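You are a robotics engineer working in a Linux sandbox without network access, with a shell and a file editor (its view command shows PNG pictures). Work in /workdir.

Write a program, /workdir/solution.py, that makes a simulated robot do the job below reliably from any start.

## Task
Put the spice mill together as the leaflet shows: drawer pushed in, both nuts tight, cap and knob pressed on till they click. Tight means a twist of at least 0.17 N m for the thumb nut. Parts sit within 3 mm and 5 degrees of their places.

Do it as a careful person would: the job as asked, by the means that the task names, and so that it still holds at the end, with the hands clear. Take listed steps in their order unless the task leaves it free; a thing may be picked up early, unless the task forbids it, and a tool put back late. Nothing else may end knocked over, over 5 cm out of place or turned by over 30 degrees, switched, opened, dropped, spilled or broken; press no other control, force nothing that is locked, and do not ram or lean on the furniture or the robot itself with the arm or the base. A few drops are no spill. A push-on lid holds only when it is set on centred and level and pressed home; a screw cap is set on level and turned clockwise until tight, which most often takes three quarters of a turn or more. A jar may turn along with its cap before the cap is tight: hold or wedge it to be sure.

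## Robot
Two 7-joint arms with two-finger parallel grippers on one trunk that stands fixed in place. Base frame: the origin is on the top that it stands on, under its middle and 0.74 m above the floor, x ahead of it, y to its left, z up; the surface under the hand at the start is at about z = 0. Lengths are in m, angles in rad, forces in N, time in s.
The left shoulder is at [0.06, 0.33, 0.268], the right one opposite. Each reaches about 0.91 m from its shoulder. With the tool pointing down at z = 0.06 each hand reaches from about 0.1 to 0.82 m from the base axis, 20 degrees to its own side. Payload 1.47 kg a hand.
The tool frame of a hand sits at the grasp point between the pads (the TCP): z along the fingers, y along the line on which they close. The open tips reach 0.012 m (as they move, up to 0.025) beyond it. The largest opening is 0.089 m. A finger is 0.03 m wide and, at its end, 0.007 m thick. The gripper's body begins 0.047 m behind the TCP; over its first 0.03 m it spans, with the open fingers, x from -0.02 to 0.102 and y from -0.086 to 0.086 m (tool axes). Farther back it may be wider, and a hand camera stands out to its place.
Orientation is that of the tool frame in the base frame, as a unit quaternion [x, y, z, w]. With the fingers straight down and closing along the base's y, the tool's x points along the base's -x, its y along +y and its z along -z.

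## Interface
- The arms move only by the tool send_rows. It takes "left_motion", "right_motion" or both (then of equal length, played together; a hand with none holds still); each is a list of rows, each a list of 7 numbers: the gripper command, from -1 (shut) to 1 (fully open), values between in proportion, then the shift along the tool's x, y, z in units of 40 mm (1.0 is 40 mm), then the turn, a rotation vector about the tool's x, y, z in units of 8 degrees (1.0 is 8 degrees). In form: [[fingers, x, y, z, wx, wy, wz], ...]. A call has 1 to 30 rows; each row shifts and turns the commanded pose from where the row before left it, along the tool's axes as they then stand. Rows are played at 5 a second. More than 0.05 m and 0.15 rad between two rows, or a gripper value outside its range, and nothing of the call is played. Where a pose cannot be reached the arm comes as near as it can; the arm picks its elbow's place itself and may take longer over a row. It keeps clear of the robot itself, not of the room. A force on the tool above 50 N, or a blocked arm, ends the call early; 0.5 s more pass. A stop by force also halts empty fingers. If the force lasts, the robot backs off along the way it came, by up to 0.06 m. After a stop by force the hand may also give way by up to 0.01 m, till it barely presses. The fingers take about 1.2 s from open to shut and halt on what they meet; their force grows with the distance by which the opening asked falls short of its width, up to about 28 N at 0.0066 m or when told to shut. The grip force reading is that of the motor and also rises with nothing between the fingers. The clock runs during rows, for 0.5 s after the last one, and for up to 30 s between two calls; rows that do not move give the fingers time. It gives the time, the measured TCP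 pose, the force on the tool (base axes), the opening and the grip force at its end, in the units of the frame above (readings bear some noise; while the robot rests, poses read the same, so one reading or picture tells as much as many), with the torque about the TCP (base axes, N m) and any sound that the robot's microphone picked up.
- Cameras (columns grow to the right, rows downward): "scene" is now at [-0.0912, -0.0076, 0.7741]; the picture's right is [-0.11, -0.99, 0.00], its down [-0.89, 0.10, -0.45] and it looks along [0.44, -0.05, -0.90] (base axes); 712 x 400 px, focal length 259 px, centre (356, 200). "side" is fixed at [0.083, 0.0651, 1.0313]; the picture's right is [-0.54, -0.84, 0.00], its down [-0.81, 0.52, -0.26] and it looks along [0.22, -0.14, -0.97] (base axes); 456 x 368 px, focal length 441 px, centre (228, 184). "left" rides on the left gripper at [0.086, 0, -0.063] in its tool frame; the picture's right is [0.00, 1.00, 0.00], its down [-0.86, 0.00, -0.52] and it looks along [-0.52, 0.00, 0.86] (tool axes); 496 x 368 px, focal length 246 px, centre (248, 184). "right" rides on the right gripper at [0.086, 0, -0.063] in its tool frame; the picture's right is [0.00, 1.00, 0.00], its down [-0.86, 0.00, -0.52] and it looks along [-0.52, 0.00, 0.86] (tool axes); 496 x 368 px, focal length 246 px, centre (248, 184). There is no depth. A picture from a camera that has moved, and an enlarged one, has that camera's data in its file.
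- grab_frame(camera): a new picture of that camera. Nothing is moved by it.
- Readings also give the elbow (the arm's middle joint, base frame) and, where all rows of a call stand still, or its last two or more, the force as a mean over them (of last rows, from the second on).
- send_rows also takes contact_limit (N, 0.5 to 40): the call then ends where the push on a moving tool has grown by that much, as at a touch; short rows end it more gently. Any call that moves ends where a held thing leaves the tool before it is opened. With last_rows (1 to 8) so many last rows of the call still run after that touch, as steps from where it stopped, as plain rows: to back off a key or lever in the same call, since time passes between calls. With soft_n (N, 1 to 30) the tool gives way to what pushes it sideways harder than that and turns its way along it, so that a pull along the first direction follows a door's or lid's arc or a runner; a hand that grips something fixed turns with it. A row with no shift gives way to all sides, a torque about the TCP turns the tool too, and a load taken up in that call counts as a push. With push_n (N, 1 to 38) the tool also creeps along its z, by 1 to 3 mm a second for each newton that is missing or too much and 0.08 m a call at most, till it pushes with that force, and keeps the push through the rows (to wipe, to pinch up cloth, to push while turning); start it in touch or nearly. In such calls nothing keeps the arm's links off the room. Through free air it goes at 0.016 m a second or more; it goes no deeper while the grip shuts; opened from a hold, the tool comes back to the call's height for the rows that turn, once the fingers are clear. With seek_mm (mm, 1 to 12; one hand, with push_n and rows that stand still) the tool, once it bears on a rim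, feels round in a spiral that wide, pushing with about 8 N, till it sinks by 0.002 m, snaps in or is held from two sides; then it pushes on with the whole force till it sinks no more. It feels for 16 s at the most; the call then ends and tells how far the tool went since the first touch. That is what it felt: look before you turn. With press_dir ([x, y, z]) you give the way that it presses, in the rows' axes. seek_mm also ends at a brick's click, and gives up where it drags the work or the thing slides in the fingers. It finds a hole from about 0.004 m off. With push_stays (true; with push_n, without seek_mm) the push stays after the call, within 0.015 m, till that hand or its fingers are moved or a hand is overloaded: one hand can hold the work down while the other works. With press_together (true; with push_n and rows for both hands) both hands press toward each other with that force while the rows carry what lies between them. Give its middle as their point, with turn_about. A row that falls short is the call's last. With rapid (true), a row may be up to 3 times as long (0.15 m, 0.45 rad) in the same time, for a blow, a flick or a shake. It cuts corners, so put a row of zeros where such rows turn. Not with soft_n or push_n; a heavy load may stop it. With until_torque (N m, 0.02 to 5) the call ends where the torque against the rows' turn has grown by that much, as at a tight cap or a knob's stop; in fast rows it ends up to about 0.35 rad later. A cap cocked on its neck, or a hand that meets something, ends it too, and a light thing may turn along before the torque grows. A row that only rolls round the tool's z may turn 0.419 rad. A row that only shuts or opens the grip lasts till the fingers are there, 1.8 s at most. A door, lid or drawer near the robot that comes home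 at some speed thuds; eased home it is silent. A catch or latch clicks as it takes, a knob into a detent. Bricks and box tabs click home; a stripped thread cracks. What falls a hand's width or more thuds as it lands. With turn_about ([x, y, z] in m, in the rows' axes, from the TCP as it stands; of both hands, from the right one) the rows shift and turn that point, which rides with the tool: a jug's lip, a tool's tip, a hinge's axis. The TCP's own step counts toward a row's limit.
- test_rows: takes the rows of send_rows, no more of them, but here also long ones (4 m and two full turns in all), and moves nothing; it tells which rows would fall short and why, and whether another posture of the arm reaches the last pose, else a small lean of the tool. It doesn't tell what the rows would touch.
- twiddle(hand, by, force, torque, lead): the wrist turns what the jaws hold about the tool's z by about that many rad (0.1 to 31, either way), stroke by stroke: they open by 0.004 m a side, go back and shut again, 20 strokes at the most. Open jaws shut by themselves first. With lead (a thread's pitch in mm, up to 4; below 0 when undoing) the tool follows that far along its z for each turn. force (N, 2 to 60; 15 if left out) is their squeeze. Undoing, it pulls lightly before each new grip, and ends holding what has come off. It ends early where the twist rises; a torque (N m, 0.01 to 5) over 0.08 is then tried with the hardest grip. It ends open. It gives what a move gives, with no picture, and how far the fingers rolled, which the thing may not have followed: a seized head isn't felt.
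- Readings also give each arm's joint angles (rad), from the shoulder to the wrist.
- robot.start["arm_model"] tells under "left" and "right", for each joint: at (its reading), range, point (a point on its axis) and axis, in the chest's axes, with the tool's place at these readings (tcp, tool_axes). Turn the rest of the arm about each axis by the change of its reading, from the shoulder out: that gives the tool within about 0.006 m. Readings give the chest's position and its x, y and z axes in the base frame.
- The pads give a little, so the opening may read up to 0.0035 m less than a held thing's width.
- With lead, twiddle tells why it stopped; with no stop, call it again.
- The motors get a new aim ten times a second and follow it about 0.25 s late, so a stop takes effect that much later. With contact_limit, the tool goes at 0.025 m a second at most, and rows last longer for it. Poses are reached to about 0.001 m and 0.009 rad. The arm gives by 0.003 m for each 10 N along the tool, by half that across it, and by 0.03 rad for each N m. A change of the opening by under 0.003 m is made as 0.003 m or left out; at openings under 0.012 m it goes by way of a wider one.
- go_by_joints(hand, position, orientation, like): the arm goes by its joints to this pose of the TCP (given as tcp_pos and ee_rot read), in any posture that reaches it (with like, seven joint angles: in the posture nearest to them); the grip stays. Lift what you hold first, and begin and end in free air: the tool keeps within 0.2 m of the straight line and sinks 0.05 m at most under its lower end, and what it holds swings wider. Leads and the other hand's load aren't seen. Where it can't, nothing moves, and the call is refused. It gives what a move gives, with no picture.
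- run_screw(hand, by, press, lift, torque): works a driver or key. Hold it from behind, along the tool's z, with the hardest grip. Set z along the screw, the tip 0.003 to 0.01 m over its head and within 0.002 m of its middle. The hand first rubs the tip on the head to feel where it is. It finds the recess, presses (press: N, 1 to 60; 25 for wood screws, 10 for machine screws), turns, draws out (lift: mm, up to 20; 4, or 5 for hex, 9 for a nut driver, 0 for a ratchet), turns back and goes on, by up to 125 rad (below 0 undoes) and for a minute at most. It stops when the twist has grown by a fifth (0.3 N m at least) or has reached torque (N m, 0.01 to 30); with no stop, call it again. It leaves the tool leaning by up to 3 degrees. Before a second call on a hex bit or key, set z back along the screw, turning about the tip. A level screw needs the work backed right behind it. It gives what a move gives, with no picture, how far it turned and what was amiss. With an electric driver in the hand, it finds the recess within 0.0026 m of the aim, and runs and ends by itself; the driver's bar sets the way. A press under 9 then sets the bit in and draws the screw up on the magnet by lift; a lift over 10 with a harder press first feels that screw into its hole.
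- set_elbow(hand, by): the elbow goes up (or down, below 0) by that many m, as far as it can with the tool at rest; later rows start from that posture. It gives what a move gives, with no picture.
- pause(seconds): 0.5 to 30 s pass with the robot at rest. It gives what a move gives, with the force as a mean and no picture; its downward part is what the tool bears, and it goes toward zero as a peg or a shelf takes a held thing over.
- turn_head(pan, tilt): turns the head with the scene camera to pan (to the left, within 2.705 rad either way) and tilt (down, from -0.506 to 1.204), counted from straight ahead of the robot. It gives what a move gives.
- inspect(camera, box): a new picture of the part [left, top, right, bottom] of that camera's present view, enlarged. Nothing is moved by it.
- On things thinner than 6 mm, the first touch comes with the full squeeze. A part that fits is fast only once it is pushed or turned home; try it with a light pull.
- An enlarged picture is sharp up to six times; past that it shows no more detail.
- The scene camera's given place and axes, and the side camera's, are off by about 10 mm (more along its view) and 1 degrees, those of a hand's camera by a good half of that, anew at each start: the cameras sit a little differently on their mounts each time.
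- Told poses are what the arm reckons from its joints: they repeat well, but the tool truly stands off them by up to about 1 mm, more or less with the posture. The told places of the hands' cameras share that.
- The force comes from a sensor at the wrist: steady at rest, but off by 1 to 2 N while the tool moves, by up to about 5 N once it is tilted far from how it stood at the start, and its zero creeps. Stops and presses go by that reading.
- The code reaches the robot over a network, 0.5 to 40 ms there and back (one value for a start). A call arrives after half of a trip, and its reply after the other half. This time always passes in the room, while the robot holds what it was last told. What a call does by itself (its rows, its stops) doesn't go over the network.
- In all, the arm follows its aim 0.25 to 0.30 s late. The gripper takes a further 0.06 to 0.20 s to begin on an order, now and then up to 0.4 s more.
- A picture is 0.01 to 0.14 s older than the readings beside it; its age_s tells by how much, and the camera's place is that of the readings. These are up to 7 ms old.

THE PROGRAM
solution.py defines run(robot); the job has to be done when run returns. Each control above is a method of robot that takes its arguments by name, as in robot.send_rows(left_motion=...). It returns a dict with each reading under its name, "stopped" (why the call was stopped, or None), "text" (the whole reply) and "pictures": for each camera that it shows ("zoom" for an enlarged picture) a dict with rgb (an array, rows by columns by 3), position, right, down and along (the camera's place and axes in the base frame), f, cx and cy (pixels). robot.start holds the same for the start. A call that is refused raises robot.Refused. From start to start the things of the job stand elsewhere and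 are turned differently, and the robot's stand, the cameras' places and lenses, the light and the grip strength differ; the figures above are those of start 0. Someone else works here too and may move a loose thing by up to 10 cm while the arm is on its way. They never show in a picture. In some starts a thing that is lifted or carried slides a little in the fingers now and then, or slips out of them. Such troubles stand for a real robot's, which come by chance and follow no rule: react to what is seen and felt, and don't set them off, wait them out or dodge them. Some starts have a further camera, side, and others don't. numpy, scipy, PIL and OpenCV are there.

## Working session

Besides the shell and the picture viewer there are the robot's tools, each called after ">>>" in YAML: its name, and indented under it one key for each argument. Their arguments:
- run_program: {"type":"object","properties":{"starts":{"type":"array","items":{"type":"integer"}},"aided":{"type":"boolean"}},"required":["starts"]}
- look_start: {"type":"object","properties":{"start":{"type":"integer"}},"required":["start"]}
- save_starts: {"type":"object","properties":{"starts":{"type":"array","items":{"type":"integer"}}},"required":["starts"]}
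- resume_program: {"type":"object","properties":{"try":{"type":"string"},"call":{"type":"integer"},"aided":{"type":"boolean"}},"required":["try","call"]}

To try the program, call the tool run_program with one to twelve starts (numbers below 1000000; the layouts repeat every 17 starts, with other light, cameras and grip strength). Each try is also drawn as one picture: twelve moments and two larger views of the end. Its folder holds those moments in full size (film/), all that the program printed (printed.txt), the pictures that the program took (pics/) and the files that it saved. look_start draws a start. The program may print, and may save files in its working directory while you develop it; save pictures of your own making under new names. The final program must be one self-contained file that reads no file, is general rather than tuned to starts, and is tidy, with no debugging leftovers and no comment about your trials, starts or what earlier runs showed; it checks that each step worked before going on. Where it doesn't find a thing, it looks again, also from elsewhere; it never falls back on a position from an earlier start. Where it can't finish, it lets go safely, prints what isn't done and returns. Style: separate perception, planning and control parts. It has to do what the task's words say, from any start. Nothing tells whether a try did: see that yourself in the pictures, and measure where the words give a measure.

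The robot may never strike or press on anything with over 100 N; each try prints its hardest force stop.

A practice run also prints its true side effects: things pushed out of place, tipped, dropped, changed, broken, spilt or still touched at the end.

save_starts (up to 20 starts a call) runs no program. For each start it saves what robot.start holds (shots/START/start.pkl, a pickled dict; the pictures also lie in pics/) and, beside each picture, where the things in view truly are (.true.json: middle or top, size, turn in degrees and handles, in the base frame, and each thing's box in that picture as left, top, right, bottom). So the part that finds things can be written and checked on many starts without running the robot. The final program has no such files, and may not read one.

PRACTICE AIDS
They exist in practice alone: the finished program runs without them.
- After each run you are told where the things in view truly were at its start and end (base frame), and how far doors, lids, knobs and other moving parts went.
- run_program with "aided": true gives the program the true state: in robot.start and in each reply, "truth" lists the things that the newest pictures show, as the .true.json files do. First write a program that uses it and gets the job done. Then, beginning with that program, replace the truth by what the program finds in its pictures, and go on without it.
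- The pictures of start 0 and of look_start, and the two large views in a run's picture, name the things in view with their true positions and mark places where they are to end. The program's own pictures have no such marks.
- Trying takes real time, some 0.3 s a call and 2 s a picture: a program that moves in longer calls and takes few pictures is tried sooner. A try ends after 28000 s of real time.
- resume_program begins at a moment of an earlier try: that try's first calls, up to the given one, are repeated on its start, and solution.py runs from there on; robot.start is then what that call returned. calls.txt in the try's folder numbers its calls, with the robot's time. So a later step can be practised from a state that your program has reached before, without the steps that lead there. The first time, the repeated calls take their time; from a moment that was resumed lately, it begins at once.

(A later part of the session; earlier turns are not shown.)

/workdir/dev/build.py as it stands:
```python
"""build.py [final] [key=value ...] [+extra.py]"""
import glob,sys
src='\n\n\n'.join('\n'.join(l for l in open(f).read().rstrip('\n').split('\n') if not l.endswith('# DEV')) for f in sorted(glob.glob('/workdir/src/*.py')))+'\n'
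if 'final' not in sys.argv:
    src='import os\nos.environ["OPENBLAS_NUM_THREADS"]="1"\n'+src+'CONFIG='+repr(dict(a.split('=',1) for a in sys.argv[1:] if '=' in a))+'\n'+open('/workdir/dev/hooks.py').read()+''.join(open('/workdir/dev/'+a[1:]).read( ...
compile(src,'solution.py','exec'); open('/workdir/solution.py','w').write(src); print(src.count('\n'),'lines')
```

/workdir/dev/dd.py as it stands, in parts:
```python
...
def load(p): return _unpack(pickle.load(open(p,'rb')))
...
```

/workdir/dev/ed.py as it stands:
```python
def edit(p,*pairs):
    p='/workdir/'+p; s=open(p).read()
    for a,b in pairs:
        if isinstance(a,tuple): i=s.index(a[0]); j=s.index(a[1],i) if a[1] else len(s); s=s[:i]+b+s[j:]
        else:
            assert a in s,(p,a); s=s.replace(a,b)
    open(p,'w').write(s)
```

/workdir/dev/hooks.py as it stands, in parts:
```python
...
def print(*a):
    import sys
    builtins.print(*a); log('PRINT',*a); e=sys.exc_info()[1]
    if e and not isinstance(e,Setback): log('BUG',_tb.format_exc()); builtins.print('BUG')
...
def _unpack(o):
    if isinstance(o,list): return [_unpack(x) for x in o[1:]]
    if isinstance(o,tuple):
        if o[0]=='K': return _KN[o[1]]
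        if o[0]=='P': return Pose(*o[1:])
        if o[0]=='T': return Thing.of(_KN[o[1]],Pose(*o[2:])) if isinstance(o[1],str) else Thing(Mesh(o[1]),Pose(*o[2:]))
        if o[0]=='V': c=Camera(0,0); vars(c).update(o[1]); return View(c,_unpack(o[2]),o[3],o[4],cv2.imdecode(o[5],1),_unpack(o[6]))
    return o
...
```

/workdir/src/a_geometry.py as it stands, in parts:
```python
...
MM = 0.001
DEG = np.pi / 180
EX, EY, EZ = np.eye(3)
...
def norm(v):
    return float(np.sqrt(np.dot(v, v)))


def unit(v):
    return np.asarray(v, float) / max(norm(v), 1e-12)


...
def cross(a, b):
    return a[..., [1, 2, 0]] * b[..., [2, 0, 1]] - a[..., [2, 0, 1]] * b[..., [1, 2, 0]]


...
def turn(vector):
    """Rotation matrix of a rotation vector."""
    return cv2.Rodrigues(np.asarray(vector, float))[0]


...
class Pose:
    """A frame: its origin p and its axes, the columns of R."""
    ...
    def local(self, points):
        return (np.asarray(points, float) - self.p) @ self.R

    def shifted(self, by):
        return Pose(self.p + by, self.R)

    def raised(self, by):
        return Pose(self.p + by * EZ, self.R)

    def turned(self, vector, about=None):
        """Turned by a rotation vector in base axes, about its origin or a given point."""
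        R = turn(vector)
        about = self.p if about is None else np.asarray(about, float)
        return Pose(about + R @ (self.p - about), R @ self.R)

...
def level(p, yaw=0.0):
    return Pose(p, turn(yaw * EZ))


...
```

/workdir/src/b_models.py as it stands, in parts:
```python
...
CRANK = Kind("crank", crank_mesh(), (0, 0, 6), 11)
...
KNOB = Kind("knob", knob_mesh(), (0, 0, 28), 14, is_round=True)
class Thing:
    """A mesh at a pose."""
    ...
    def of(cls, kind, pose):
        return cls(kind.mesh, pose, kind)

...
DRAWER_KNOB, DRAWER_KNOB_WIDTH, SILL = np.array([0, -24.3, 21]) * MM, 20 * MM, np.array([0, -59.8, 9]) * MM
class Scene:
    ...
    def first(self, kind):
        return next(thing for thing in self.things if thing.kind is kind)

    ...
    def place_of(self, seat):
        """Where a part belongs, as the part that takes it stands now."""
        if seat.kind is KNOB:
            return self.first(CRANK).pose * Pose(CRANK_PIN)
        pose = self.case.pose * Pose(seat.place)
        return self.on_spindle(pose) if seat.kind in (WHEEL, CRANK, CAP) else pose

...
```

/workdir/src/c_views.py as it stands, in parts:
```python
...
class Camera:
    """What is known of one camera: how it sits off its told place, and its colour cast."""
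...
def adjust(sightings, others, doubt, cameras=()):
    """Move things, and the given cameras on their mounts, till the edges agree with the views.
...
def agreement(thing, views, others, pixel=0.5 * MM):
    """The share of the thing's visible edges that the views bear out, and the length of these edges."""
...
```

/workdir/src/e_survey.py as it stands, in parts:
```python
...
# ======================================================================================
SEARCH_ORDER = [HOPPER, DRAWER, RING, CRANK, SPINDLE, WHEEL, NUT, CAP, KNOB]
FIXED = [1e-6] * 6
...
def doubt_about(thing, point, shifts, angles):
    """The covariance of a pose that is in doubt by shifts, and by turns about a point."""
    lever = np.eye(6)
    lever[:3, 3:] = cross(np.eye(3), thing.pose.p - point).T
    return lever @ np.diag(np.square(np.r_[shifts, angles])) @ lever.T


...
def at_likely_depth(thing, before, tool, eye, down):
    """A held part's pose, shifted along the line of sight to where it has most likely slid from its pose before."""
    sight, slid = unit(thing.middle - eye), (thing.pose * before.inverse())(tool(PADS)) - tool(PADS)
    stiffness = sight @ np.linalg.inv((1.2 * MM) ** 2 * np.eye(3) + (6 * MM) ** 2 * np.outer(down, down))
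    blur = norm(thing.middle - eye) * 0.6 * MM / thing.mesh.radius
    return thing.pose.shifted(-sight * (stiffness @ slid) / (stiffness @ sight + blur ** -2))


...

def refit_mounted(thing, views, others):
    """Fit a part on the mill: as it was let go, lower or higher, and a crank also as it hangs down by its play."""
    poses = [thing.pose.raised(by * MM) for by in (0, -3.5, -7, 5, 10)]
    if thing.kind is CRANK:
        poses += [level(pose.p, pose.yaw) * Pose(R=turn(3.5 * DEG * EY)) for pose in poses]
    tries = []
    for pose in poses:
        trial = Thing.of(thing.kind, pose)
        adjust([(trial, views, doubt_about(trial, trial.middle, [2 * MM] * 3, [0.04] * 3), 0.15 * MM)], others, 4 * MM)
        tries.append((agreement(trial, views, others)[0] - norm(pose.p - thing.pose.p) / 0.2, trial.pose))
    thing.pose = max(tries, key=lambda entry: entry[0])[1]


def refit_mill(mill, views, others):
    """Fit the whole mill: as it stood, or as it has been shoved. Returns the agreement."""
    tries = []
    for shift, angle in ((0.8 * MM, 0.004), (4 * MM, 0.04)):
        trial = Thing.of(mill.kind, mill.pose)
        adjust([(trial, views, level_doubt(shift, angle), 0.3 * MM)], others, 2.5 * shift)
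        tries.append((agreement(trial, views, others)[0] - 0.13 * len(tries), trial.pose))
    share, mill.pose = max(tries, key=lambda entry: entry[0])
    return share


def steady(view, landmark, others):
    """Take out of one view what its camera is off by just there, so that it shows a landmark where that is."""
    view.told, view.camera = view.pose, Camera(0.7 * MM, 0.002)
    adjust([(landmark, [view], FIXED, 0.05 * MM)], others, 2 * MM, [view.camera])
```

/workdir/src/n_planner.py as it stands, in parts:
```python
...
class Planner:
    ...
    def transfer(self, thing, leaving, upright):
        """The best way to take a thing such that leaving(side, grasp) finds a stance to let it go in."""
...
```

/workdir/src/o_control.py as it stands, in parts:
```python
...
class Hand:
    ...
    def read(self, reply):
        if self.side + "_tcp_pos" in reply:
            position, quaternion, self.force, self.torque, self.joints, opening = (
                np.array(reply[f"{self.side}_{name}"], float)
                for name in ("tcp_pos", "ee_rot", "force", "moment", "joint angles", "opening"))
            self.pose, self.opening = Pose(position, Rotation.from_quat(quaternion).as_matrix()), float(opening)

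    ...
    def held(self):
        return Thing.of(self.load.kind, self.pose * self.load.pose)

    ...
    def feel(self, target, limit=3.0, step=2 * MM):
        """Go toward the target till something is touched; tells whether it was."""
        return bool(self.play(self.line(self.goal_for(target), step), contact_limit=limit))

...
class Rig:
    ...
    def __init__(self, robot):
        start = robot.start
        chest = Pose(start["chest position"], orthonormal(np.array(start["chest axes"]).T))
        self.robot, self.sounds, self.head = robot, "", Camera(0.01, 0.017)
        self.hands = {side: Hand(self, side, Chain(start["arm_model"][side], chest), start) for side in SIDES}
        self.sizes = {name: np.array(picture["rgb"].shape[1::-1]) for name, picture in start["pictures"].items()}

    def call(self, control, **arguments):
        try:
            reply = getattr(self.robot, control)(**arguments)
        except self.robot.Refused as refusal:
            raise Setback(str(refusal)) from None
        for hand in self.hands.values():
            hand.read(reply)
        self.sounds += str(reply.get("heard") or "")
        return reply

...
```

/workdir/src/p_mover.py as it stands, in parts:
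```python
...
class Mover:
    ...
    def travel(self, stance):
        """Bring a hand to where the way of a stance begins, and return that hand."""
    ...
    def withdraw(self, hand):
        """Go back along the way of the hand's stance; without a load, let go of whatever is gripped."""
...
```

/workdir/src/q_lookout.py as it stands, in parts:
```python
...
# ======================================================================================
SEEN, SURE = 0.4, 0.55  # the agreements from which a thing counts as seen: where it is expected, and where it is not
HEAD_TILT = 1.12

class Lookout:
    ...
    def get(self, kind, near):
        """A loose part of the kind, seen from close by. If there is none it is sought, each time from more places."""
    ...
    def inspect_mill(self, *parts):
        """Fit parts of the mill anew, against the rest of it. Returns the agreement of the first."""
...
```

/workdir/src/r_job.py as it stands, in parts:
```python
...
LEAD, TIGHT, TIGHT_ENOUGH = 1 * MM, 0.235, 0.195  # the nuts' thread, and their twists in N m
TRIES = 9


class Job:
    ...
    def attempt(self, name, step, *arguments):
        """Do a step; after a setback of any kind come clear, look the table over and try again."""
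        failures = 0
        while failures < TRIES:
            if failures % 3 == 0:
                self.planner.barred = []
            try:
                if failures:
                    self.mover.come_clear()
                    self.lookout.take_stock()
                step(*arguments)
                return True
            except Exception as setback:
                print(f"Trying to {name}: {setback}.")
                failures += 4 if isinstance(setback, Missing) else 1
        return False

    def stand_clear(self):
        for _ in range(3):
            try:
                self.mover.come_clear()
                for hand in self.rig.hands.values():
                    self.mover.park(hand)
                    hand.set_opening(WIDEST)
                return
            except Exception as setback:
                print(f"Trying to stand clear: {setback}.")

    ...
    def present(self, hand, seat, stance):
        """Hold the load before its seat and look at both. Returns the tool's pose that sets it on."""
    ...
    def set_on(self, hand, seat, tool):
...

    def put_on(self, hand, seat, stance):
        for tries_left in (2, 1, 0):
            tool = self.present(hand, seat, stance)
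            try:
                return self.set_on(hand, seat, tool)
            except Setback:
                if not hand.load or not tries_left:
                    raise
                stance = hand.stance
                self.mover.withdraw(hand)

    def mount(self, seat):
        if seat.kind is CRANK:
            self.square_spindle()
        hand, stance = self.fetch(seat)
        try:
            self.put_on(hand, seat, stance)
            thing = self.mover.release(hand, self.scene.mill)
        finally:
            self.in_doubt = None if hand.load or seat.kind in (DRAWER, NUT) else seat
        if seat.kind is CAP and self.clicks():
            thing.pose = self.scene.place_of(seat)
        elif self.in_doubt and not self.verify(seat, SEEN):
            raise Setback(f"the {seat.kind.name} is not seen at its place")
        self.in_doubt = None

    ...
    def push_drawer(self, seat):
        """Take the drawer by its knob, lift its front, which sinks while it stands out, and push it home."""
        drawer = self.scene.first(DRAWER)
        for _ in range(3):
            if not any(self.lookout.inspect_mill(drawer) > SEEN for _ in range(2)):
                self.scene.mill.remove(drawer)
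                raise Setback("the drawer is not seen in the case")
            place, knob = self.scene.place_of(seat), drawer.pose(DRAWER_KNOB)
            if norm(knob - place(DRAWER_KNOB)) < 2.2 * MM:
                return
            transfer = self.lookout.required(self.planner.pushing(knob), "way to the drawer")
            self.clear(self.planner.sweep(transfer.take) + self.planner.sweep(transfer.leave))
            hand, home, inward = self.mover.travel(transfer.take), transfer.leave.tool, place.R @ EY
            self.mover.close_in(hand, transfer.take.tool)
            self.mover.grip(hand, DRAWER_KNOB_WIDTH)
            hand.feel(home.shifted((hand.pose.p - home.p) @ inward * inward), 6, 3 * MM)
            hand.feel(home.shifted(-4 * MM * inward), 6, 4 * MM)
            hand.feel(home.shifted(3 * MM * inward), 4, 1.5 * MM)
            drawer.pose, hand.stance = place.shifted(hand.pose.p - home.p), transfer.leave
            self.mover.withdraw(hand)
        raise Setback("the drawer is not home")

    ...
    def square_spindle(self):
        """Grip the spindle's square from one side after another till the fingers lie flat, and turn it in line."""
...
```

```bash
cd /workdir; for r in runs/05[234]_start*; do echo -n "$(basename $r):$(tail -1 $r/log.txt | cut -d']' -f1 | tr -d '[') | "; done; echo
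cp -r src /tmp/src_054
cat > /tmp/e.py <<'E'
exec(open('/workdir/dev/ed.py').read())
edit('src/e_survey.py',
('''    stiffness = sight @ np.linalg.inv((1.2 * MM) ** 2 * np.eye(3) + (6 * MM) ** 2 * np.outer(down, down))
''','''    has_sunk = (slid - sight * (sight @ slid)) @ down > 0
    stiffness = sight @ np.linalg.inv((1.2 * MM) ** 2 * np.eye(3) + has_sunk * (6 * MM) ** 2 * np.outer(down, down))
'''),
(('def refit_mounted','def refit_mill'),'''def refit_mounted(thing, views, others):
    """Fit a part on the mill: as it was let go, lower or higher; a crank also as it hangs by its play or has swung."""
    def fitted(pose):
        trial = Thing.of(thing.kind, pose)
        adjust([(trial, views, doubt_about(trial, trial.middle, [2 * MM] * 3, [0.04] * 3), 0.15 * MM)], others, 4 * MM)
        return agreement(trial, views, others)[0] - norm(pose.p - thing.pose.p) / 0.2, trial.pose

    poses = [thing.pose.raised(by * MM) for by in (0, -3.5, -7, 5, 10)]
    hanging = [level(pose.p, pose.yaw) * Pose(R=turn(3.5 * DEG * EY)) for pose in poses if thing.kind is CRANK]
    tries = [fitted(pose) for pose in poses + hanging]
    if hanging and max(share for share, _ in tries) < 0.65:
        swung = [Thing.of(CRANK, pose.turned(by * DEG * EZ)) for pose in hanging for by in range(-45, 46, 3)]
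        swung.sort(key=lambda guess: -np.prod(agreement(guess, views, others, 1.5 * MM)))
        tries += [fitted(guess.pose) for guess in swung[:8]]
    share, pose = max(tries, key=lambda entry: entry[0])
    if share > 0.75 * SEEN:
        thing.pose = pose


'''),
('''SEARCH_ORDER = [''','''SEEN, SURE = 0.4, 0.55  # the agreements from which a thing counts as seen: where it is expected, and where it is not
SEARCH_ORDER = ['''))
edit('src/q_lookout.py',('''SEEN, SURE = 0.4, 0.55  # the agreements from which a thing counts as seen: where it is expected, and where it is not
''',''))
edit('src/o_control.py',
('''self.robot, self.sounds, self.head = robot, "", Camera(0.01, 0.017)''','''self.robot, self.time, self.sounds, self.head = robot, 0.0, "", Camera(0.01, 0.017)'''),
('''        self.sounds += str(reply.get("heard") or "")
''','''        self.time = reply.get("time", self.time)
        self.sounds += str(reply.get("heard") or "")
'''))
edit('src/r_job.py',
('TRIES = 9\n','TRIES, PATIENCE = 9, 2800  # the tries that one step gets, and the time in s after which no step is tried again\n'),
('        while failures < TRIES:\n','        while not failures or failures < TRIES and self.rig.time < PATIENCE:\n'),
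(('    def put_on(','    def mount('),'''    def put_on(self, hand, seat, stance):
        """Set the load on. Its distance is what the camera judges worst, so further tries aim nearer and farther."""
        aims = [0, -2.2 * MM, 2.2 * MM]
        for aim in aims:
            tool = self.present(hand, seat, stance)
            sight = cross(self.scene.place_of(seat).R @ seat.way, tool.R[:, 0])
            try:
                return self.set_on(hand, seat, tool.shifted(aim * self.ahead(hand, seat)))
            except Setback:
                if not hand.load or aim == aims[-1]:
                    raise
                stance = hand.stance
                self.mover.withdraw(hand)

'''),
('''            self.square_spindle()
        hand, stance''','''            self.square_spindle()
        elif seat.kind is KNOB:
            self.lookout.inspect_mill(self.scene.first(CRANK))
        hand, stance'''),
('''            sight = cross(self.scene.place_of(seat).R @ seat.way, tool.R[:, 0])
            try:
                return self.set_on(hand, seat, tool.shifted(aim * self.ahead(hand, seat)))
''','''            sight, out = hand.held.middle - (hand.pose * hand.mount).p, unit(self.scene.place_of(seat).R @ seat.way)
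            try:
                return self.set_on(hand, seat, tool.shifted(aim * unit(sight - out * (out @ sight))))
'''),
('''        for _ in range(3):
            if not any(self.lookout.inspect_mill(drawer)''','''        for pushes in range(3):
            if not any(self.lookout.inspect_mill(drawer)'''),
('''            if norm(knob - place(DRAWER_KNOB)) < 2.2 * MM:
                return
''','''            off = place.local(knob) - DRAWER_KNOB
            if pushes and off[1] > -2 * MM and norm(off) < 5 * MM:
                return
'''),
('hand.feel(home.shifted(3 * MM * inward), 4, 1.5 * MM)','hand.feel(home.shifted(7 * MM * inward), 4, 1.5 * MM)'))
E
python3 /tmp/e.py; git diff --stat 2>/dev/null; diff -r /tmp/src_054 src; grep -n "^def unit" -A4 src/a_geometry.py; grep -n "def turned" -A5 src/a_geometry.py; sed -n 322,340p src/n_planner.py
```

```text
052_start3:783 1204 | 053_start51:1701 2302 | 053_start52:867 1465 | 053_start53:333 245 | 053_start54:960 1516 | 053_start55:799 1327 | 053_start56:838 1352 | 053_start58:2501 3478 | 053_start59:812 1321 | 053_start60:853 1354 | 053_start61:802 1289 | 053_start62:969 1606 | 053_start66:974 1371 | 054_start53:863 1413 | 054_start57:803 1292 | 054_start63:890 1494 | 054_start64:901 1434 | 054_start65:2980 3686 | 054_start67:941 1494 | 054_start68:767 1264 | 054_start71:844 1390 | 054_start72:1072 1707 | 054_start75:849 1386 | 054_start77:879 1396 | 054_start78:922 1484 | 
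diff -r /tmp/src_054/e_survey.py src/e_survey.py
3a4
> SEEN, SURE = 0.4, 0.55  # the agreements from which a thing counts as seen: where it is expected, and where it is not
157c158,159
<     stiffness = sight @ np.linalg.inv((1.2 * MM) ** 2 * np.eye(3) + (6 * MM) ** 2 * np.outer(down, down))
---
>     has_sunk = (slid - sight * (sight @ slid)) @ down > 0
>     stiffness = sight @ np.linalg.inv((1.2 * MM) ** 2 * np.eye(3) + has_sunk * (6 * MM) ** 2 * np.outer(down, down))
204,209c206,207
<     """Fit a part on the mill: as it was let go, lower or higher, and a crank also as it hangs down by its play."""
<     poses = [thing.pose.raised(by * MM) for by in (0, -3.5, -7, 5, 10)]
<     if thing.kind is CRANK:
<         poses += [level(pose.p, pose.yaw) * Pose(R=turn(3.5 * DEG * EY)) for pose in poses]
<     tries = []
<     for pose in poses:
---
>     """Fit a part on the mill: as it was let go, lower or higher; a crank also as it hangs by its play or has swung."""
>     def fitted(pose):
212,213c210,221
<         tries.append((agreement(trial, views, others)[0] - norm(pose.p - thing.pose.p) / 0.2, trial.pose))
<     thing.pose = max(tries, key=lambda entry: entry[0])[1]
---
>         return agreement(trial, views, others)[0] - norm(pose.p - thing.pose.p) / 0.2, trial.pose
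> 
>     poses = [thing.pose.raised(by * MM) for by in (0, -3.5, -7, 5, 10)]
>     hanging = [level(pose.p, pose.yaw) * Pose(R=turn(3.5 * DEG * EY)) for pose in poses if thing.kind is CRANK]
>     tries = [fitted(pose) for pose in poses + hanging]
>     if hanging and max(share for share, _ in tries) < 0.65:
>         swung = [Thing.of(CRANK, pose.turned(by * DEG * EZ)) for pose in hanging for by in range(-45, 46, 3)]
>         swung.sort(key=lambda guess: -np.prod(agreement(guess, views, others, 1.5 * MM)))
>         tries += [fitted(guess.pose) for guess in swung[:8]]
>     share, pose = max(tries, key=lambda entry: entry[0])
>     if share > 0.75 * SEEN:
>         thing.pose = pose
diff -r /tmp/src_054/o_control.py src/o_control.py
161c161
<         self.robot, self.sounds, self.head = robot, "", Camera(0.01, 0.017)
---
>         self.robot, self.time, self.sounds, self.head = robot, 0.0, "", Camera(0.01, 0.017)
171a172
>         self.time = reply.get("time", self.time)
diff -r /tmp/src_054/q_lookout.py src/q_lookout.py
4d3
< SEEN, SURE = 0.4, 0.55  # the agreements from which a thing counts as seen: where it is expected, and where it is not
diff -r /tmp/src_054/r_job.py src/r_job.py
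5c5
< TRIES = 9
---
> TRIES, PATIENCE = 9, 2800  # the tries that one step gets, and the time in s after which no step is tried again
41c41
<         while failures < TRIES:
---
>         while not failures or failures < TRIES and self.rig.time < PATIENCE:
186c186,188
<         for tries_left in (2, 1, 0):
---
>         """Set the load on. Its distance is what the camera judges worst, so further tries aim nearer and farther."""
>         aims = [0, -2.2 * MM, 2.2 * MM]
>         for aim in aims:
187a190
>             sight, out = hand.held.middle - (hand.pose * hand.mount).p, unit(self.scene.place_of(seat).R @ seat.way)
189c192
<                 return self.set_on(hand, seat, tool)
---
>                 return self.set_on(hand, seat, tool.shifted(aim * unit(sight - out * (out @ sight))))
191c194
<                 if not hand.load or not tries_left:
---
>                 if not hand.load or aim == aims[-1]:
198a202,203
>         elif seat.kind is KNOB:
>             self.lookout.inspect_mill(self.scene.first(CRANK))
276c281
<         for _ in range(3):
---
>         for pushes in range(3):
281c286,287
<             if norm(knob - place(DRAWER_KNOB)) < 2.2 * MM:
---
>             off = place.local(knob) - DRAWER_KNOB
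>             if pushes and off[1] > -2 * MM and norm(off) < 5 * MM:
290c296
<             hand.feel(home.shifted(3 * MM * inward), 4, 1.5 * MM)
---
>             hand.feel(home.shifted(7 * MM * inward), 4, 1.5 * MM)
14:def unit(v):
15-    return np.asarray(v, float) / max(norm(v), 1e-12)
16-
17-
18:def units(vectors):
19-    return vectors / np.maximum(np.linalg.norm(vectors, axis=-1, keepdims=True), 1e-12)
20-
21-
22-def dots(a, b):
90:    def turned(self, vector, about=None):
91-        """Turned by a rotation vector in base axes, about its origin or a given point."""
92-        R = turn(vector)
93-        about = self.p if about is None else np.asarray(about, float)
94-        return Pose(about + R @ (self.p - about), R @ self.R)
95-
                 for lean in range(-60, 61, 10) for sense in (1, -1)]
        return cheapest([(self.strain(side, crest, R), side, R) for side in SIDES for R in turns], plan,
                        is_sound=lambda transfer: self.has_route(transfer.take))

    def pushing(self, knob):
        """A transfer of the drawer's knob from where it is to where it belongs."""
        rooms, place = self.rooms(self.scene.fixed + [self.scene.case]), self.scene.place_of(SEATS[0])
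        over = place.R @ [0, -8 * MM, tip_reach(DRAWER_KNOB_WIDTH) - 7 * MM]

        def plan(side, R):
            take, leave = (self.stance(side, Pose(point + over, R), LIFT, DRAWER_KNOB_WIDTH, rooms[side])
                           for point in (knob, place(DRAWER_KNOB + 1.5 * MM * EZ)))
            return take and leave and Transfer(None, take, leave)

        turns = [pointing_down(place.yaw + angle) for angle in (np.pi / 2, -np.pi / 2)]
        return cheapest([(self.strain(side, knob, R), side, R) for side in SIDES for R in turns], plan)

    def gripping(self, point, width, yaws, gripped, spares=(16 * MM, 8 * MM)):
        """The stance of an upright tool whose tips shut about a point, with the camera toward one of the yaws."""
```

```bash
cd /workdir; grep -h -A12 "shut 19\|shut 20" runs/054_start*/log.txt | grep -E "feel \(4, 0.0015\)" | head -30; for r in runs/054_start*; do awk '/STEP put the spindle/{exit} /inspect drawer/{print}' $r/log.txt | cut -c1-110; echo; done
```

```text
[266 410]     feel (4, 0.0015) free off [-0.8  0.5  0.7] dF [-1.4 -0.6  0.2]
[172 272]     feel (4, 0.0015) touch off [-3.1  0.7 -0.4] dF [-0.6  0.   0. ]
[212 351]     feel (4, 0.0015) touch off [-2.9  0.   0.1] dF [-0.8  0.   0. ]
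[316 455]     feel (4, 0.0015) touch off [-3.2 -0.2 -0.8] dF [0.1 0.  0.5]
[183 299]     feel (4, 0.0015) touch off [-3.4  0.3 -0.3] dF [-0.8  0.   0.2]
[227 365]     feel (4, 0.0015) free off [-1.2  0.3  1.1] dF [-4.8 -1.2  0.9]
[380 541]     feel (4, 0.0015) touch off [-5.4  0.   0.3] dF [-2.7  1.  -0.6]
[245 400]     feel (4, 0.0015) touch off [-3.9 -0.1 -0.3] dF [-0.6  0.4 -0.2]
[179 295]     feel (4, 0.0015) touch off [-3.5 -0.5  0. ] dF [-0.3 -0.4 -0.3]
[238 389]     feel (4, 0.0015) touch off [-3.6  0.4 -0.4] dF [-0.8 -0.2 -0.3]
[371 507]     feel (4, 0.0015) touch off [-3.  -0.1 -0.2] dF [-0.8 -0.1  0.3]
[394 542]     feel (4, 0.0015) touch off [-3.4  0.2  0.6] dF [-1.3 -0.1 -1.6]
[210 292]     feel (4, 0.0015) touch off [ 0.8 -2.9 -0.5] dF [ 0.2 -0.7  0.2]
[214 330]     feel (4, 0.0015) touch off [-3.1  0.5  0.1] dF [-0.6  0.2  0.5]
[245 370]     feel (4, 0.0015) touch off [-2.4  0.1  0.4] dF [-0.5 -0.4 -0.2]
[256 393]   inspect drawer 0.72 case-frame [ -0.9 -95.5   7.4] E[1.9 0.5 2.2] tilt 6.9/6 dyaw 0.3
[279 428]   inspect drawer 0.64 case-frame [ -0.4 -55.7   8.5] E[-1.2 -0.6 -2.2] tilt 1.4/0 dyaw 0.0

[162 254]   inspect drawer 0.81 case-frame [  0.  -98.3   5.5] E[-0.2 -0.4  0.4] tilt 7.2/6 dyaw -0.4
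[186 292]   inspect drawer 0.76 case-frame [ -0.6 -55.7  10.4] E[-0.3 -0.3 -0.4] tilt 1.5/0 dyaw -0.6

[202 329]   inspect drawer 0.84 case-frame [  0.4 -99.5   2.9] E[ 0.  -0.1  0.6] tilt 10.4/10 dyaw -0.2
[225 366]   inspect drawer 0.73 case-frame [ -1.2 -55.5  10. ] E[-0.3  0.1  0.8] tilt 1.6/0 dyaw 0.5

[306 434]   inspect drawer 0.72 case-frame [ -0.5 -99.9   2.8] E[-0.5  0.3  0.1] tilt 9.8/10 dyaw -0.7
[329 470]   inspect drawer 0.67 case-frame [ -0.3 -55.5  10.1] E[-0.3 -0.9  0.6] tilt 1.5/0 dyaw -0.4

[174 281]   inspect drawer 0.70 case-frame [  0.1 -97.8   6.9] E[-0.  -0.1  2. ] tilt 7.4/6 dyaw 0.0
[196 318]   inspect drawer 0.61 case-frame [  0.  -52.6   8.9] E[ 2.1 -0.4 -3.2] tilt 3.7/0 dyaw 0.1
[218 350]   inspect drawer 0.70 case-frame [  0.6 -53.6  10.9] E[ 2.  -0.9 -0.7] tilt 3.2/0 dyaw -0.8
[272 407]   inspect drawer 0.64 case-frame [  0.2 -53.7   9.6] E[ 2.3 -0.6 -2.6] tilt 3.8/0 dyaw 0.2
[294 438]   inspect drawer 0.67 case-frame [  1.4 -50.6   9. ] E[ 4.2 -1.7 -0.9] tilt 0.5/0 dyaw -0.2
[316 472]   inspect drawer 0.66 case-frame [ -0.2 -53.8   9. ] E[ 2.9 -0.2 -2.8] tilt 3.2/0 dyaw -0.3
[371 528]   inspect drawer 0.64 case-frame [ -0.2 -54.4  11.4] E[ 1.6 -0.9 -0.4] tilt 3.9/0 dyaw -1.7
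[393 560]   inspect drawer 0.60 case-frame [ -0.6 -53.8   8.6] E[ 3.4  0.5 -2.4] tilt 1.9/0 dyaw 0.8

[235 380]   inspect drawer 0.87 case-frame [ -0.6 -99.6   6.3] E[-0.3 -0.3  0.8] tilt 6.4/6 dyaw 0.1
[258 418]   inspect drawer 0.72 case-frame [  0.5 -55.    8.3] E[ 0.2 -1.7 -2.3] tilt 1.3/0 dyaw -1.2

[169 275]   inspect drawer 0.86 case-frame [  -0.  -101.9    2.8] E[-0.4  0.4  0.4] tilt 10.4/10 dyaw 0.3
[192 309]   inspect drawer 0.67 case-frame [ -0.5 -55.3   9.3] E[-0.3  0.7 -1.8] tilt 1.9/0 dyaw -0.0

[228 372]   inspect drawer 0.79 case-frame [  1.  -98.9   5.5] E[0.5 0.5 0.2] tilt 6.7/6 dyaw 0.1
[251 408]   inspect drawer 0.67 case-frame [ -0.2 -55.8   9. ] E[-1.5 -0.4 -0.9] tilt 0.8/0 dyaw 0.1

[361 488]   inspect drawer 0.82 case-frame [   0.1 -100.5    2.5] E[-0.1  0.5  0.1] tilt 10.5/10 dyaw -0.3
[385 526]   inspect drawer 0.62 case-frame [ -0.4 -55.3  11.6] E[-0.2  0.4  1.1] tilt 0.9/0 dyaw -0.4
[408 562]   inspect drawer 0.63 case-frame [ -0.8 -55.1  10. ] E[-0.5 -0.4  0.4] tilt 0.8/0 dyaw -0.2

[200 275]   inspect drawer 0.85 case-frame [  0.1 -98.9   5.3] E[-0.7 -0.5  0. ] tilt 6.6/6 dyaw 0.1
[223 309]   inspect drawer 0.72 case-frame [ -0.5 -55.8   9.2] E[-0.6 -0.3 -0.8] tilt 1.2/0 dyaw -0.3

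[204 308]   inspect drawer 0.82 case-frame [   1.1 -100.1    2.7] E[0.  0.5 0.2] tilt 10.2/10 dyaw -0.1
[228 348]   inspect drawer 0.71 case-frame [ -0.8 -55.5  10. ] E[0.3 1.1 0.3] tilt 0.4/0 dyaw 0.4

[235 352]   inspect drawer 0.86 case-frame [  0.5 -98.8   5.3] E[0.2 0.6 0.2] tilt 6.9/6 dyaw -0.2
[258 388]   inspect drawer 0.70 case-frame [ -0.6 -54.9  10.2] E[ 1.1  0.3 -0.2] tilt 0.7/0 dyaw -0.2
```

```bash
cd /workdir; cat > /tmp/e.py <<'E'
exec(open('/workdir/dev/ed.py').read())
edit('src/r_job.py',
('        for pushes in range(3):\n','        for _ in range(3):\n'),
('if pushes and off[1] > -2 * MM','if off[1] > -2 * MM'),
('''            hand, home, inward = self.mover.travel(transfer.take), transfer.leave.tool, place.R @ EY
''','''            hand, inward = self.mover.travel(transfer.take), place.R @ EY
            home = transfer.leave.tool.raised(max(0, off[2]))
'''))
E
python3 /tmp/e.py; cat dev/mounted.py; cat > /tmp/ck.py <<'E'
exec(open('/workdir/dev/dd.py').read())
st=pickle.load(open('runs/054_start65/state1865.pkl','rb'))
fixed,mill,loose=_unpack(st['scene'])
crank0=[t for t in mill if t.kind is CRANK][0]
print('believed',crank0.pose.p*1000,crank0.pose.yaw/DEG)
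for n in (2171,2181):
    m,views,others=load(f'runs/054_start65/d{n}_mill.pkl')
    refit_mill(m,views,others)
    for v in views: steady(v,m,others)
    for dz,dy in ((0,0),(-7.6,-7),(0,20),(0,-30)):
        c=Thing.of(CRANK,crank0.pose.raised(dz*MM).turned(dy*DEG*EZ)); rest=[t for t in mill if t is not crank0]
        t0=time.time(); refit_mounted(c,views,rest+fixed)
        print(n,dz,dy,c.pose.p*1000,round(c.pose.yaw/DEG,1),round(c.pose.tilt/DEG,1),'%.2f %.2f'%agreement(c,views,rest+fixed),round(time.time()-t0,1))
E
python3 /tmp/ck.py
```

```text
exec(open('/workdir/dev/dd.py').read())
import re
cv2.setNumThreads(1)
for run in sys.argv[1:]:
    seen=set()
    for line in open(f'/workdir/runs/{run}/log.txt'):
        m=re.match(r'\[(\d+) \d+\]\s+inspect ([a-z ]+) ([\d.]+) case-frame (\[.*?\]) E\[(.*?)\]',line)
        if not m or m[1] in seen: continue
        seen.add(m[1])
        if m[2] in('case','drawer','spindle'): continue
        mill,views,others=load(f'/workdir/runs/{run}/d{int(m[1]):04d}_mill.pkl'); E=np.array(m[5].split(),float)
        th=others[-1]; before=mill.pose; mill.kind=Kind('mill',mill.mesh,CASE.lump/MM,CASE.radius/MM,floor=CASE.floor); mill.mesh.samples=1200
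        refit_mill(mill,views,others); th.pose=level(mill.pose.p,mill.pose.yaw)*level(before.p,before.yaw).inverse()*th.pose
        for v in views: steady(v,mill,others)
        oth=others[:-1]+[mill]; old=Thing.of(th.kind,th.pose); z0=th.middle[2]
        adjust([(old,views,doubt_about(old,old.middle,[2*MM]*3,[.04]*3),.15*MM)],oth,4*MM)
        t0=time.time(); refit_mounted(th,views,oth); En=E+(th.middle-old.middle)*1000
        print(run[-7:],m[1],th.kind.name,f'log {m[3]} old {agreement(old,views,oth)[0]:.2f} new {agreement(th,views,oth)[0]:.2f}',f'start {(z0-old.middle[2])*1000+E[2]:.1f}',E,En,f'z {mill.pose.local(th.pose.p)[2]*1000:.1f} tilt {th.pose.tilt/DEG:.1f} {time.time()-t0:.1f}s','*'*int(norm(En)>2.5),flush=True)
believed [380.7  18.8 149.5] -90.42765750914732Traceback (most recent call last):
  File "/tmp/ck.py", line 8, in <module>
    refit_mill(m,views,others)
    ~~~~~~~~~~^^^^^^^^^^^^^^^^
  File "/workdir/src/e_survey.py", line 228, in refit_mill
    trial = Thing.of(mill.kind, mill.pose)
  File "/workdir/src/b_models.py", line 162, in of
    return cls(kind.mesh, pose, kind)
               ^^^^^^^^^
AttributeError: 'NoneType' object has no attribute 'mesh'
```

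```bash
cd /workdir; sed -i "s/^    refit_mill(m,views,others)/    m.kind=Kind('mill',m.mesh,CASE.lump\/MM,CASE.radius\/MM,floor=CASE.floor); m.mesh.samples=1200; refit_mill(m,views,others)/" /tmp/ck.py; python3 /tmp/ck.py & timeout 100 python3 dev/mounted.py 054_start67 054_start53 054_start72 > /tmp/mo; wait; cat /tmp/mo
```

```text
believed [380.7  18.8 149.5] -90.42765750914732
2171 0 0 [381.1  18.7 153.6] -82.3 3.4 0.80 0.60 3.1
2171 -7.6 -7 [380.9  18.7 152.7] -82.2 2.9 0.80 0.60 3.4
2171 0 20 [380.7  18.5 152. ] -82.2 2.7 0.78 0.60 2.9
2171 0 -30 [381.1  18.7 153.6] -82.3 3.4 0.80 0.60 2.8
2181 0 0 [381.1  20.2 153.2] -81.9 2.0 0.79 0.60 2.6
2181 -7.6 -7 [381.2  19.3 152.8] -82.6 3.7 0.70 0.61 3.0
2181 0 20 [381.1  20.1 153.2] -81.9 2.0 0.79 0.60 3.2
2181 0 -30 [381.1  20.2 153.2] -81.9 2.0 0.79 0.60 2.6
start67 359 burr ring log 0.86 old 0.86 new 0.86 start -0.3 [0.5 0.2 0. ] [0.5 0.2 0. ] z 62.6 tilt 0.7 0.4s 
start67 411 hopper log 0.74 old 0.74 new 0.74 start -0.8 [-0.7 -0.4 -0.1] [-0.7 -0.4 -0.1] z 78.1 tilt 0.1 0.5s 
start67 513 thumb nut log 0.87 old 0.87 new 0.87 start -0.3 [0.2 0.4 0.3] [0.2 0.4 0.3] z 84.3 tilt 0.9 0.3s 
start67 608 thumb nut log 0.85 old 0.85 new 0.85 start -0.3 [-0.9 -0.5  0.1] [-0.9 -0.5  0.1] z 84.1 tilt 0.5 0.4s 
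start67 652 setting wheel log 0.79 old 0.79 new 0.79 start -1.2 [-1.2 -0.8 -0.6] [-1.2 -0.8 -0.6] z 129.4 tilt 0.1 0.4s 
start67 720 crank log 0.83 old 0.59 new 0.83 start 0.8 [-1.1  0.1  0. ] [-0.7  0.1 -1.5] z 142.5 tilt 6.0 0.8s 
start67 731 crank log 0.79 old 0.80 new 0.80 start 0.0 [-1.   0.1  0. ] [-1.   0.1  0. ] z 142.6 tilt 6.1 0.8s 
start67 771 crank log 0.85 old 0.57 new 0.86 start 0.7 [-0.7  0.4  0.2] [-0.7  0.1  1.6] z 142.6 tilt 5.9 0.8s 
start67 781 crank log 0.89 old 0.89 new 0.89 start 0.2 [-1.1  0.3  0.1] [-1.1  0.3  0.1] z 142.6 tilt 6.0 0.9s 
start67 825 crank log 0.81 old 0.62 new 0.81 start -0.4 [-0.8  0.2  0.6] [-0.9 -0.1 -2.7] z 138.6 tilt 4.1 0.9s *
start67 913 knob log 0.83 old 0.82 new 0.82 start -0.6 [-0.5 -1.   0.3] [-0.5 -1.   0.3] z 142.3 tilt 2.8 0.4s 
start67 935 crank log 0.91 old 0.90 new 0.90 start -0.3 [-1.5 -0.6 -0.2] [-1.5 -0.6 -0.2] z 138.1 tilt 1.4 1.1s 
start53 383 burr ring log 0.85 old 0.85 new 0.85 start 0.7 [-0.4  0.3 -0.2] [-0.4  0.3 -0.2] z 62.4 tilt 0.1 0.5s 
start53 436 hopper log 0.60 old 0.61 new 0.61 start -0.6 [-0.9  0.3 -0.4] [-0.9  0.3 -0.4] z 77.8 tilt 0.2 0.7s 
start53 529 thumb nut log 0.85 old 0.85 new 0.85 start -0.4 [-0.2 -0.1  0.1] [-0.2 -0.1  0.1] z 84.2 tilt 0.7 0.5s 
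start53 626 thumb nut log 0.70 old 0.71 new 0.71 start -0.5 [ 0.1 -0.8  1. ] [ 0.1 -0.8  1. ] z 85.2 tilt 0.9 0.4s 
start53 673 setting wheel log 0.70 old 0.70 new 0.70 start -1.8 [ 0.2 -0.4  0.1] [ 0.2 -0.4  0.1] z 130.2 tilt 0.3 0.5s 
start53 741 crank log 0.82 old 0.81 new 0.81 start 1.9 [ 0.  -0.   0.5] [-0.  -0.   0.3] z 138.7 tilt 2.8 1.2s 
start53 836 knob log 0.82 old 0.83 new 0.83 start 1.2 [ 0.8 -0.9  0.3] [ 0.8 -0.9  0.3] z 142.2 tilt 2.8 0.5s 
start53 858 crank log 0.81 old 0.83 new 0.83 start 0.2 [ 0.3 -1.   1.1] [ 0.4 -1.   1. ] z 139.0 tilt 2.0 1.2s 
start72 589 burr ring log 0.79 old 0.79 new 0.79 start 0.1 [ 0.2 -0.2 -0. ] [ 0.2 -0.2  0. ] z 62.6 tilt 0.8 0.4s 
start72 638 hopper log 0.72 old 0.72 new 0.72 start -0.4 [ 0.1 -0.8  0.1] [ 0.1 -0.8  0.1] z 78.3 tilt 0.2 0.5s 
start72 745 thumb nut log 0.83 old 0.82 new 0.82 start -0.3 [-0.  -0.8  0.5] [ 0.  -0.8  0.5] z 84.5 tilt 0.6 0.3s 
start72 843 thumb nut log 0.81 old 0.81 new 0.81 start -0.2 [-0.1 -0.5  0.4] [-0.1 -0.5  0.4] z 84.3 tilt 0.4 0.4s 
start72 888 setting wheel log 0.76 old 0.77 new 0.77 start -0.6 [-0.6 -0.5  0.4] [-0.6 -0.5  0.4] z 130.4 tilt 0.4 0.5s 
start72 944 crank log 0.79 old 0.76 new 0.79 start 0.8 [-0.5 -0.7 -0.3] [-0.6 -0.6 -0.9] z 138.8 tilt 4.1 0.9s 
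start72 1042 knob log 0.79 old 0.79 new 0.79 start -0.5 [-0.7 -0.3 -0.5] [-0.7 -0.3 -0.5] z 141.5 tilt 3.4 0.6s 
start72 1067 crank log 0.81 old 0.80 new 0.80 start -0.7 [-0.1 -1.1 -0.2] [-0.  -1.1 -0.3] z 138.1 tilt 1.6 1.1s 
```

```bash
cd /workdir; python3 dev/build.py final; python3 dev/names.py; awk 'length>120' solution.py; grep -nE "#|\"\"\"" solution.py | grep -iE "start|debug|dev\b|trial|earlier|run\b|runs|todo|truth" ; grep -nE "truth|open\(|pickle|import |print\(" solution.py; sed -n 1,22p solution.py; python3 -c "import solution"
```

```text
2955 lines
unused []
unused methods []
self attrs undefined {'BOUNDS', 'CELL'}
138:    """A solid of revolution; the (r, z) profile, in mm, runs counter-clockwise."""
225:        """How far each unit ray from the eye runs till it meets this body, and the material there."""
1948:        """A stance from which a hand's camera sees a thing well, and from elsewhere than the earlier eyes."""
1971:        """Free routes to the start of a stance, direct ones first: how far up, the poses across, how far down."""
2239:        """Take a hand to the start of a stance; tells whether there was a route."""
2297:        """Feel the way from the start of the hand's stance to a tool pose."""
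2806:        """Put a part on, unless an earlier try has got that far, and finish it."""
2865:        """Run the nut down stroke by stroke, then turn it on in small steps till it is tight."""
9:import contextlib
10:import copy
11:import functools
12:import itertools
13:from collections import Counter
15:import cv2
16:import numpy as np
17:from scipy.linalg import block_diag
18:from scipy.ndimage import gaussian_filter
19:from scipy.spatial import cKDTree
20:from scipy.spatial.transform import Rotation
1596:        self.rests = {side: self.in_the_open(side, (0.27, 0.5, 0.38), 0, 0) for side in SIDES}
1601:        self.hubs = {side: [self.in_the_open(side, place, 0, 0).joints for place in HUBS] for side in SIDES}
1604:    def in_the_open(self, side, place, camera_side, pitch):
2382:            self.mover.travel(self.planner.in_the_open(side, *overlook))
2598:        print("Not done: " + "; ".join(step[0] for step in steps) if steps else "The spice mill is put together.")
2613:                print(f"Trying to {name}: {setback}.")
2626:                print(f"Trying to stand clear: {setback}.")
"""Put the spice mill together as its leaflet shows.

Shapes     the parts as meshes, and their seats in the mill.
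Perception fits these shapes to the cameras' pictures.
Planning   chooses grasps, stances and routes that keep clear of all things.
Control    moves the hands by feel, and takes the cameras where they are needed.
The job    goes through the leaflet's steps, checks each one, and tries again after a setback.
"""
import contextlib
import copy
import functools
import itertools
from collections import Counter

import cv2
import numpy as np
from scipy.linalg import block_diag
from scipy.ndimage import gaussian_filter
from scipy.spatial import cKDTree
from scipy.spatial.transform import Rotation
```

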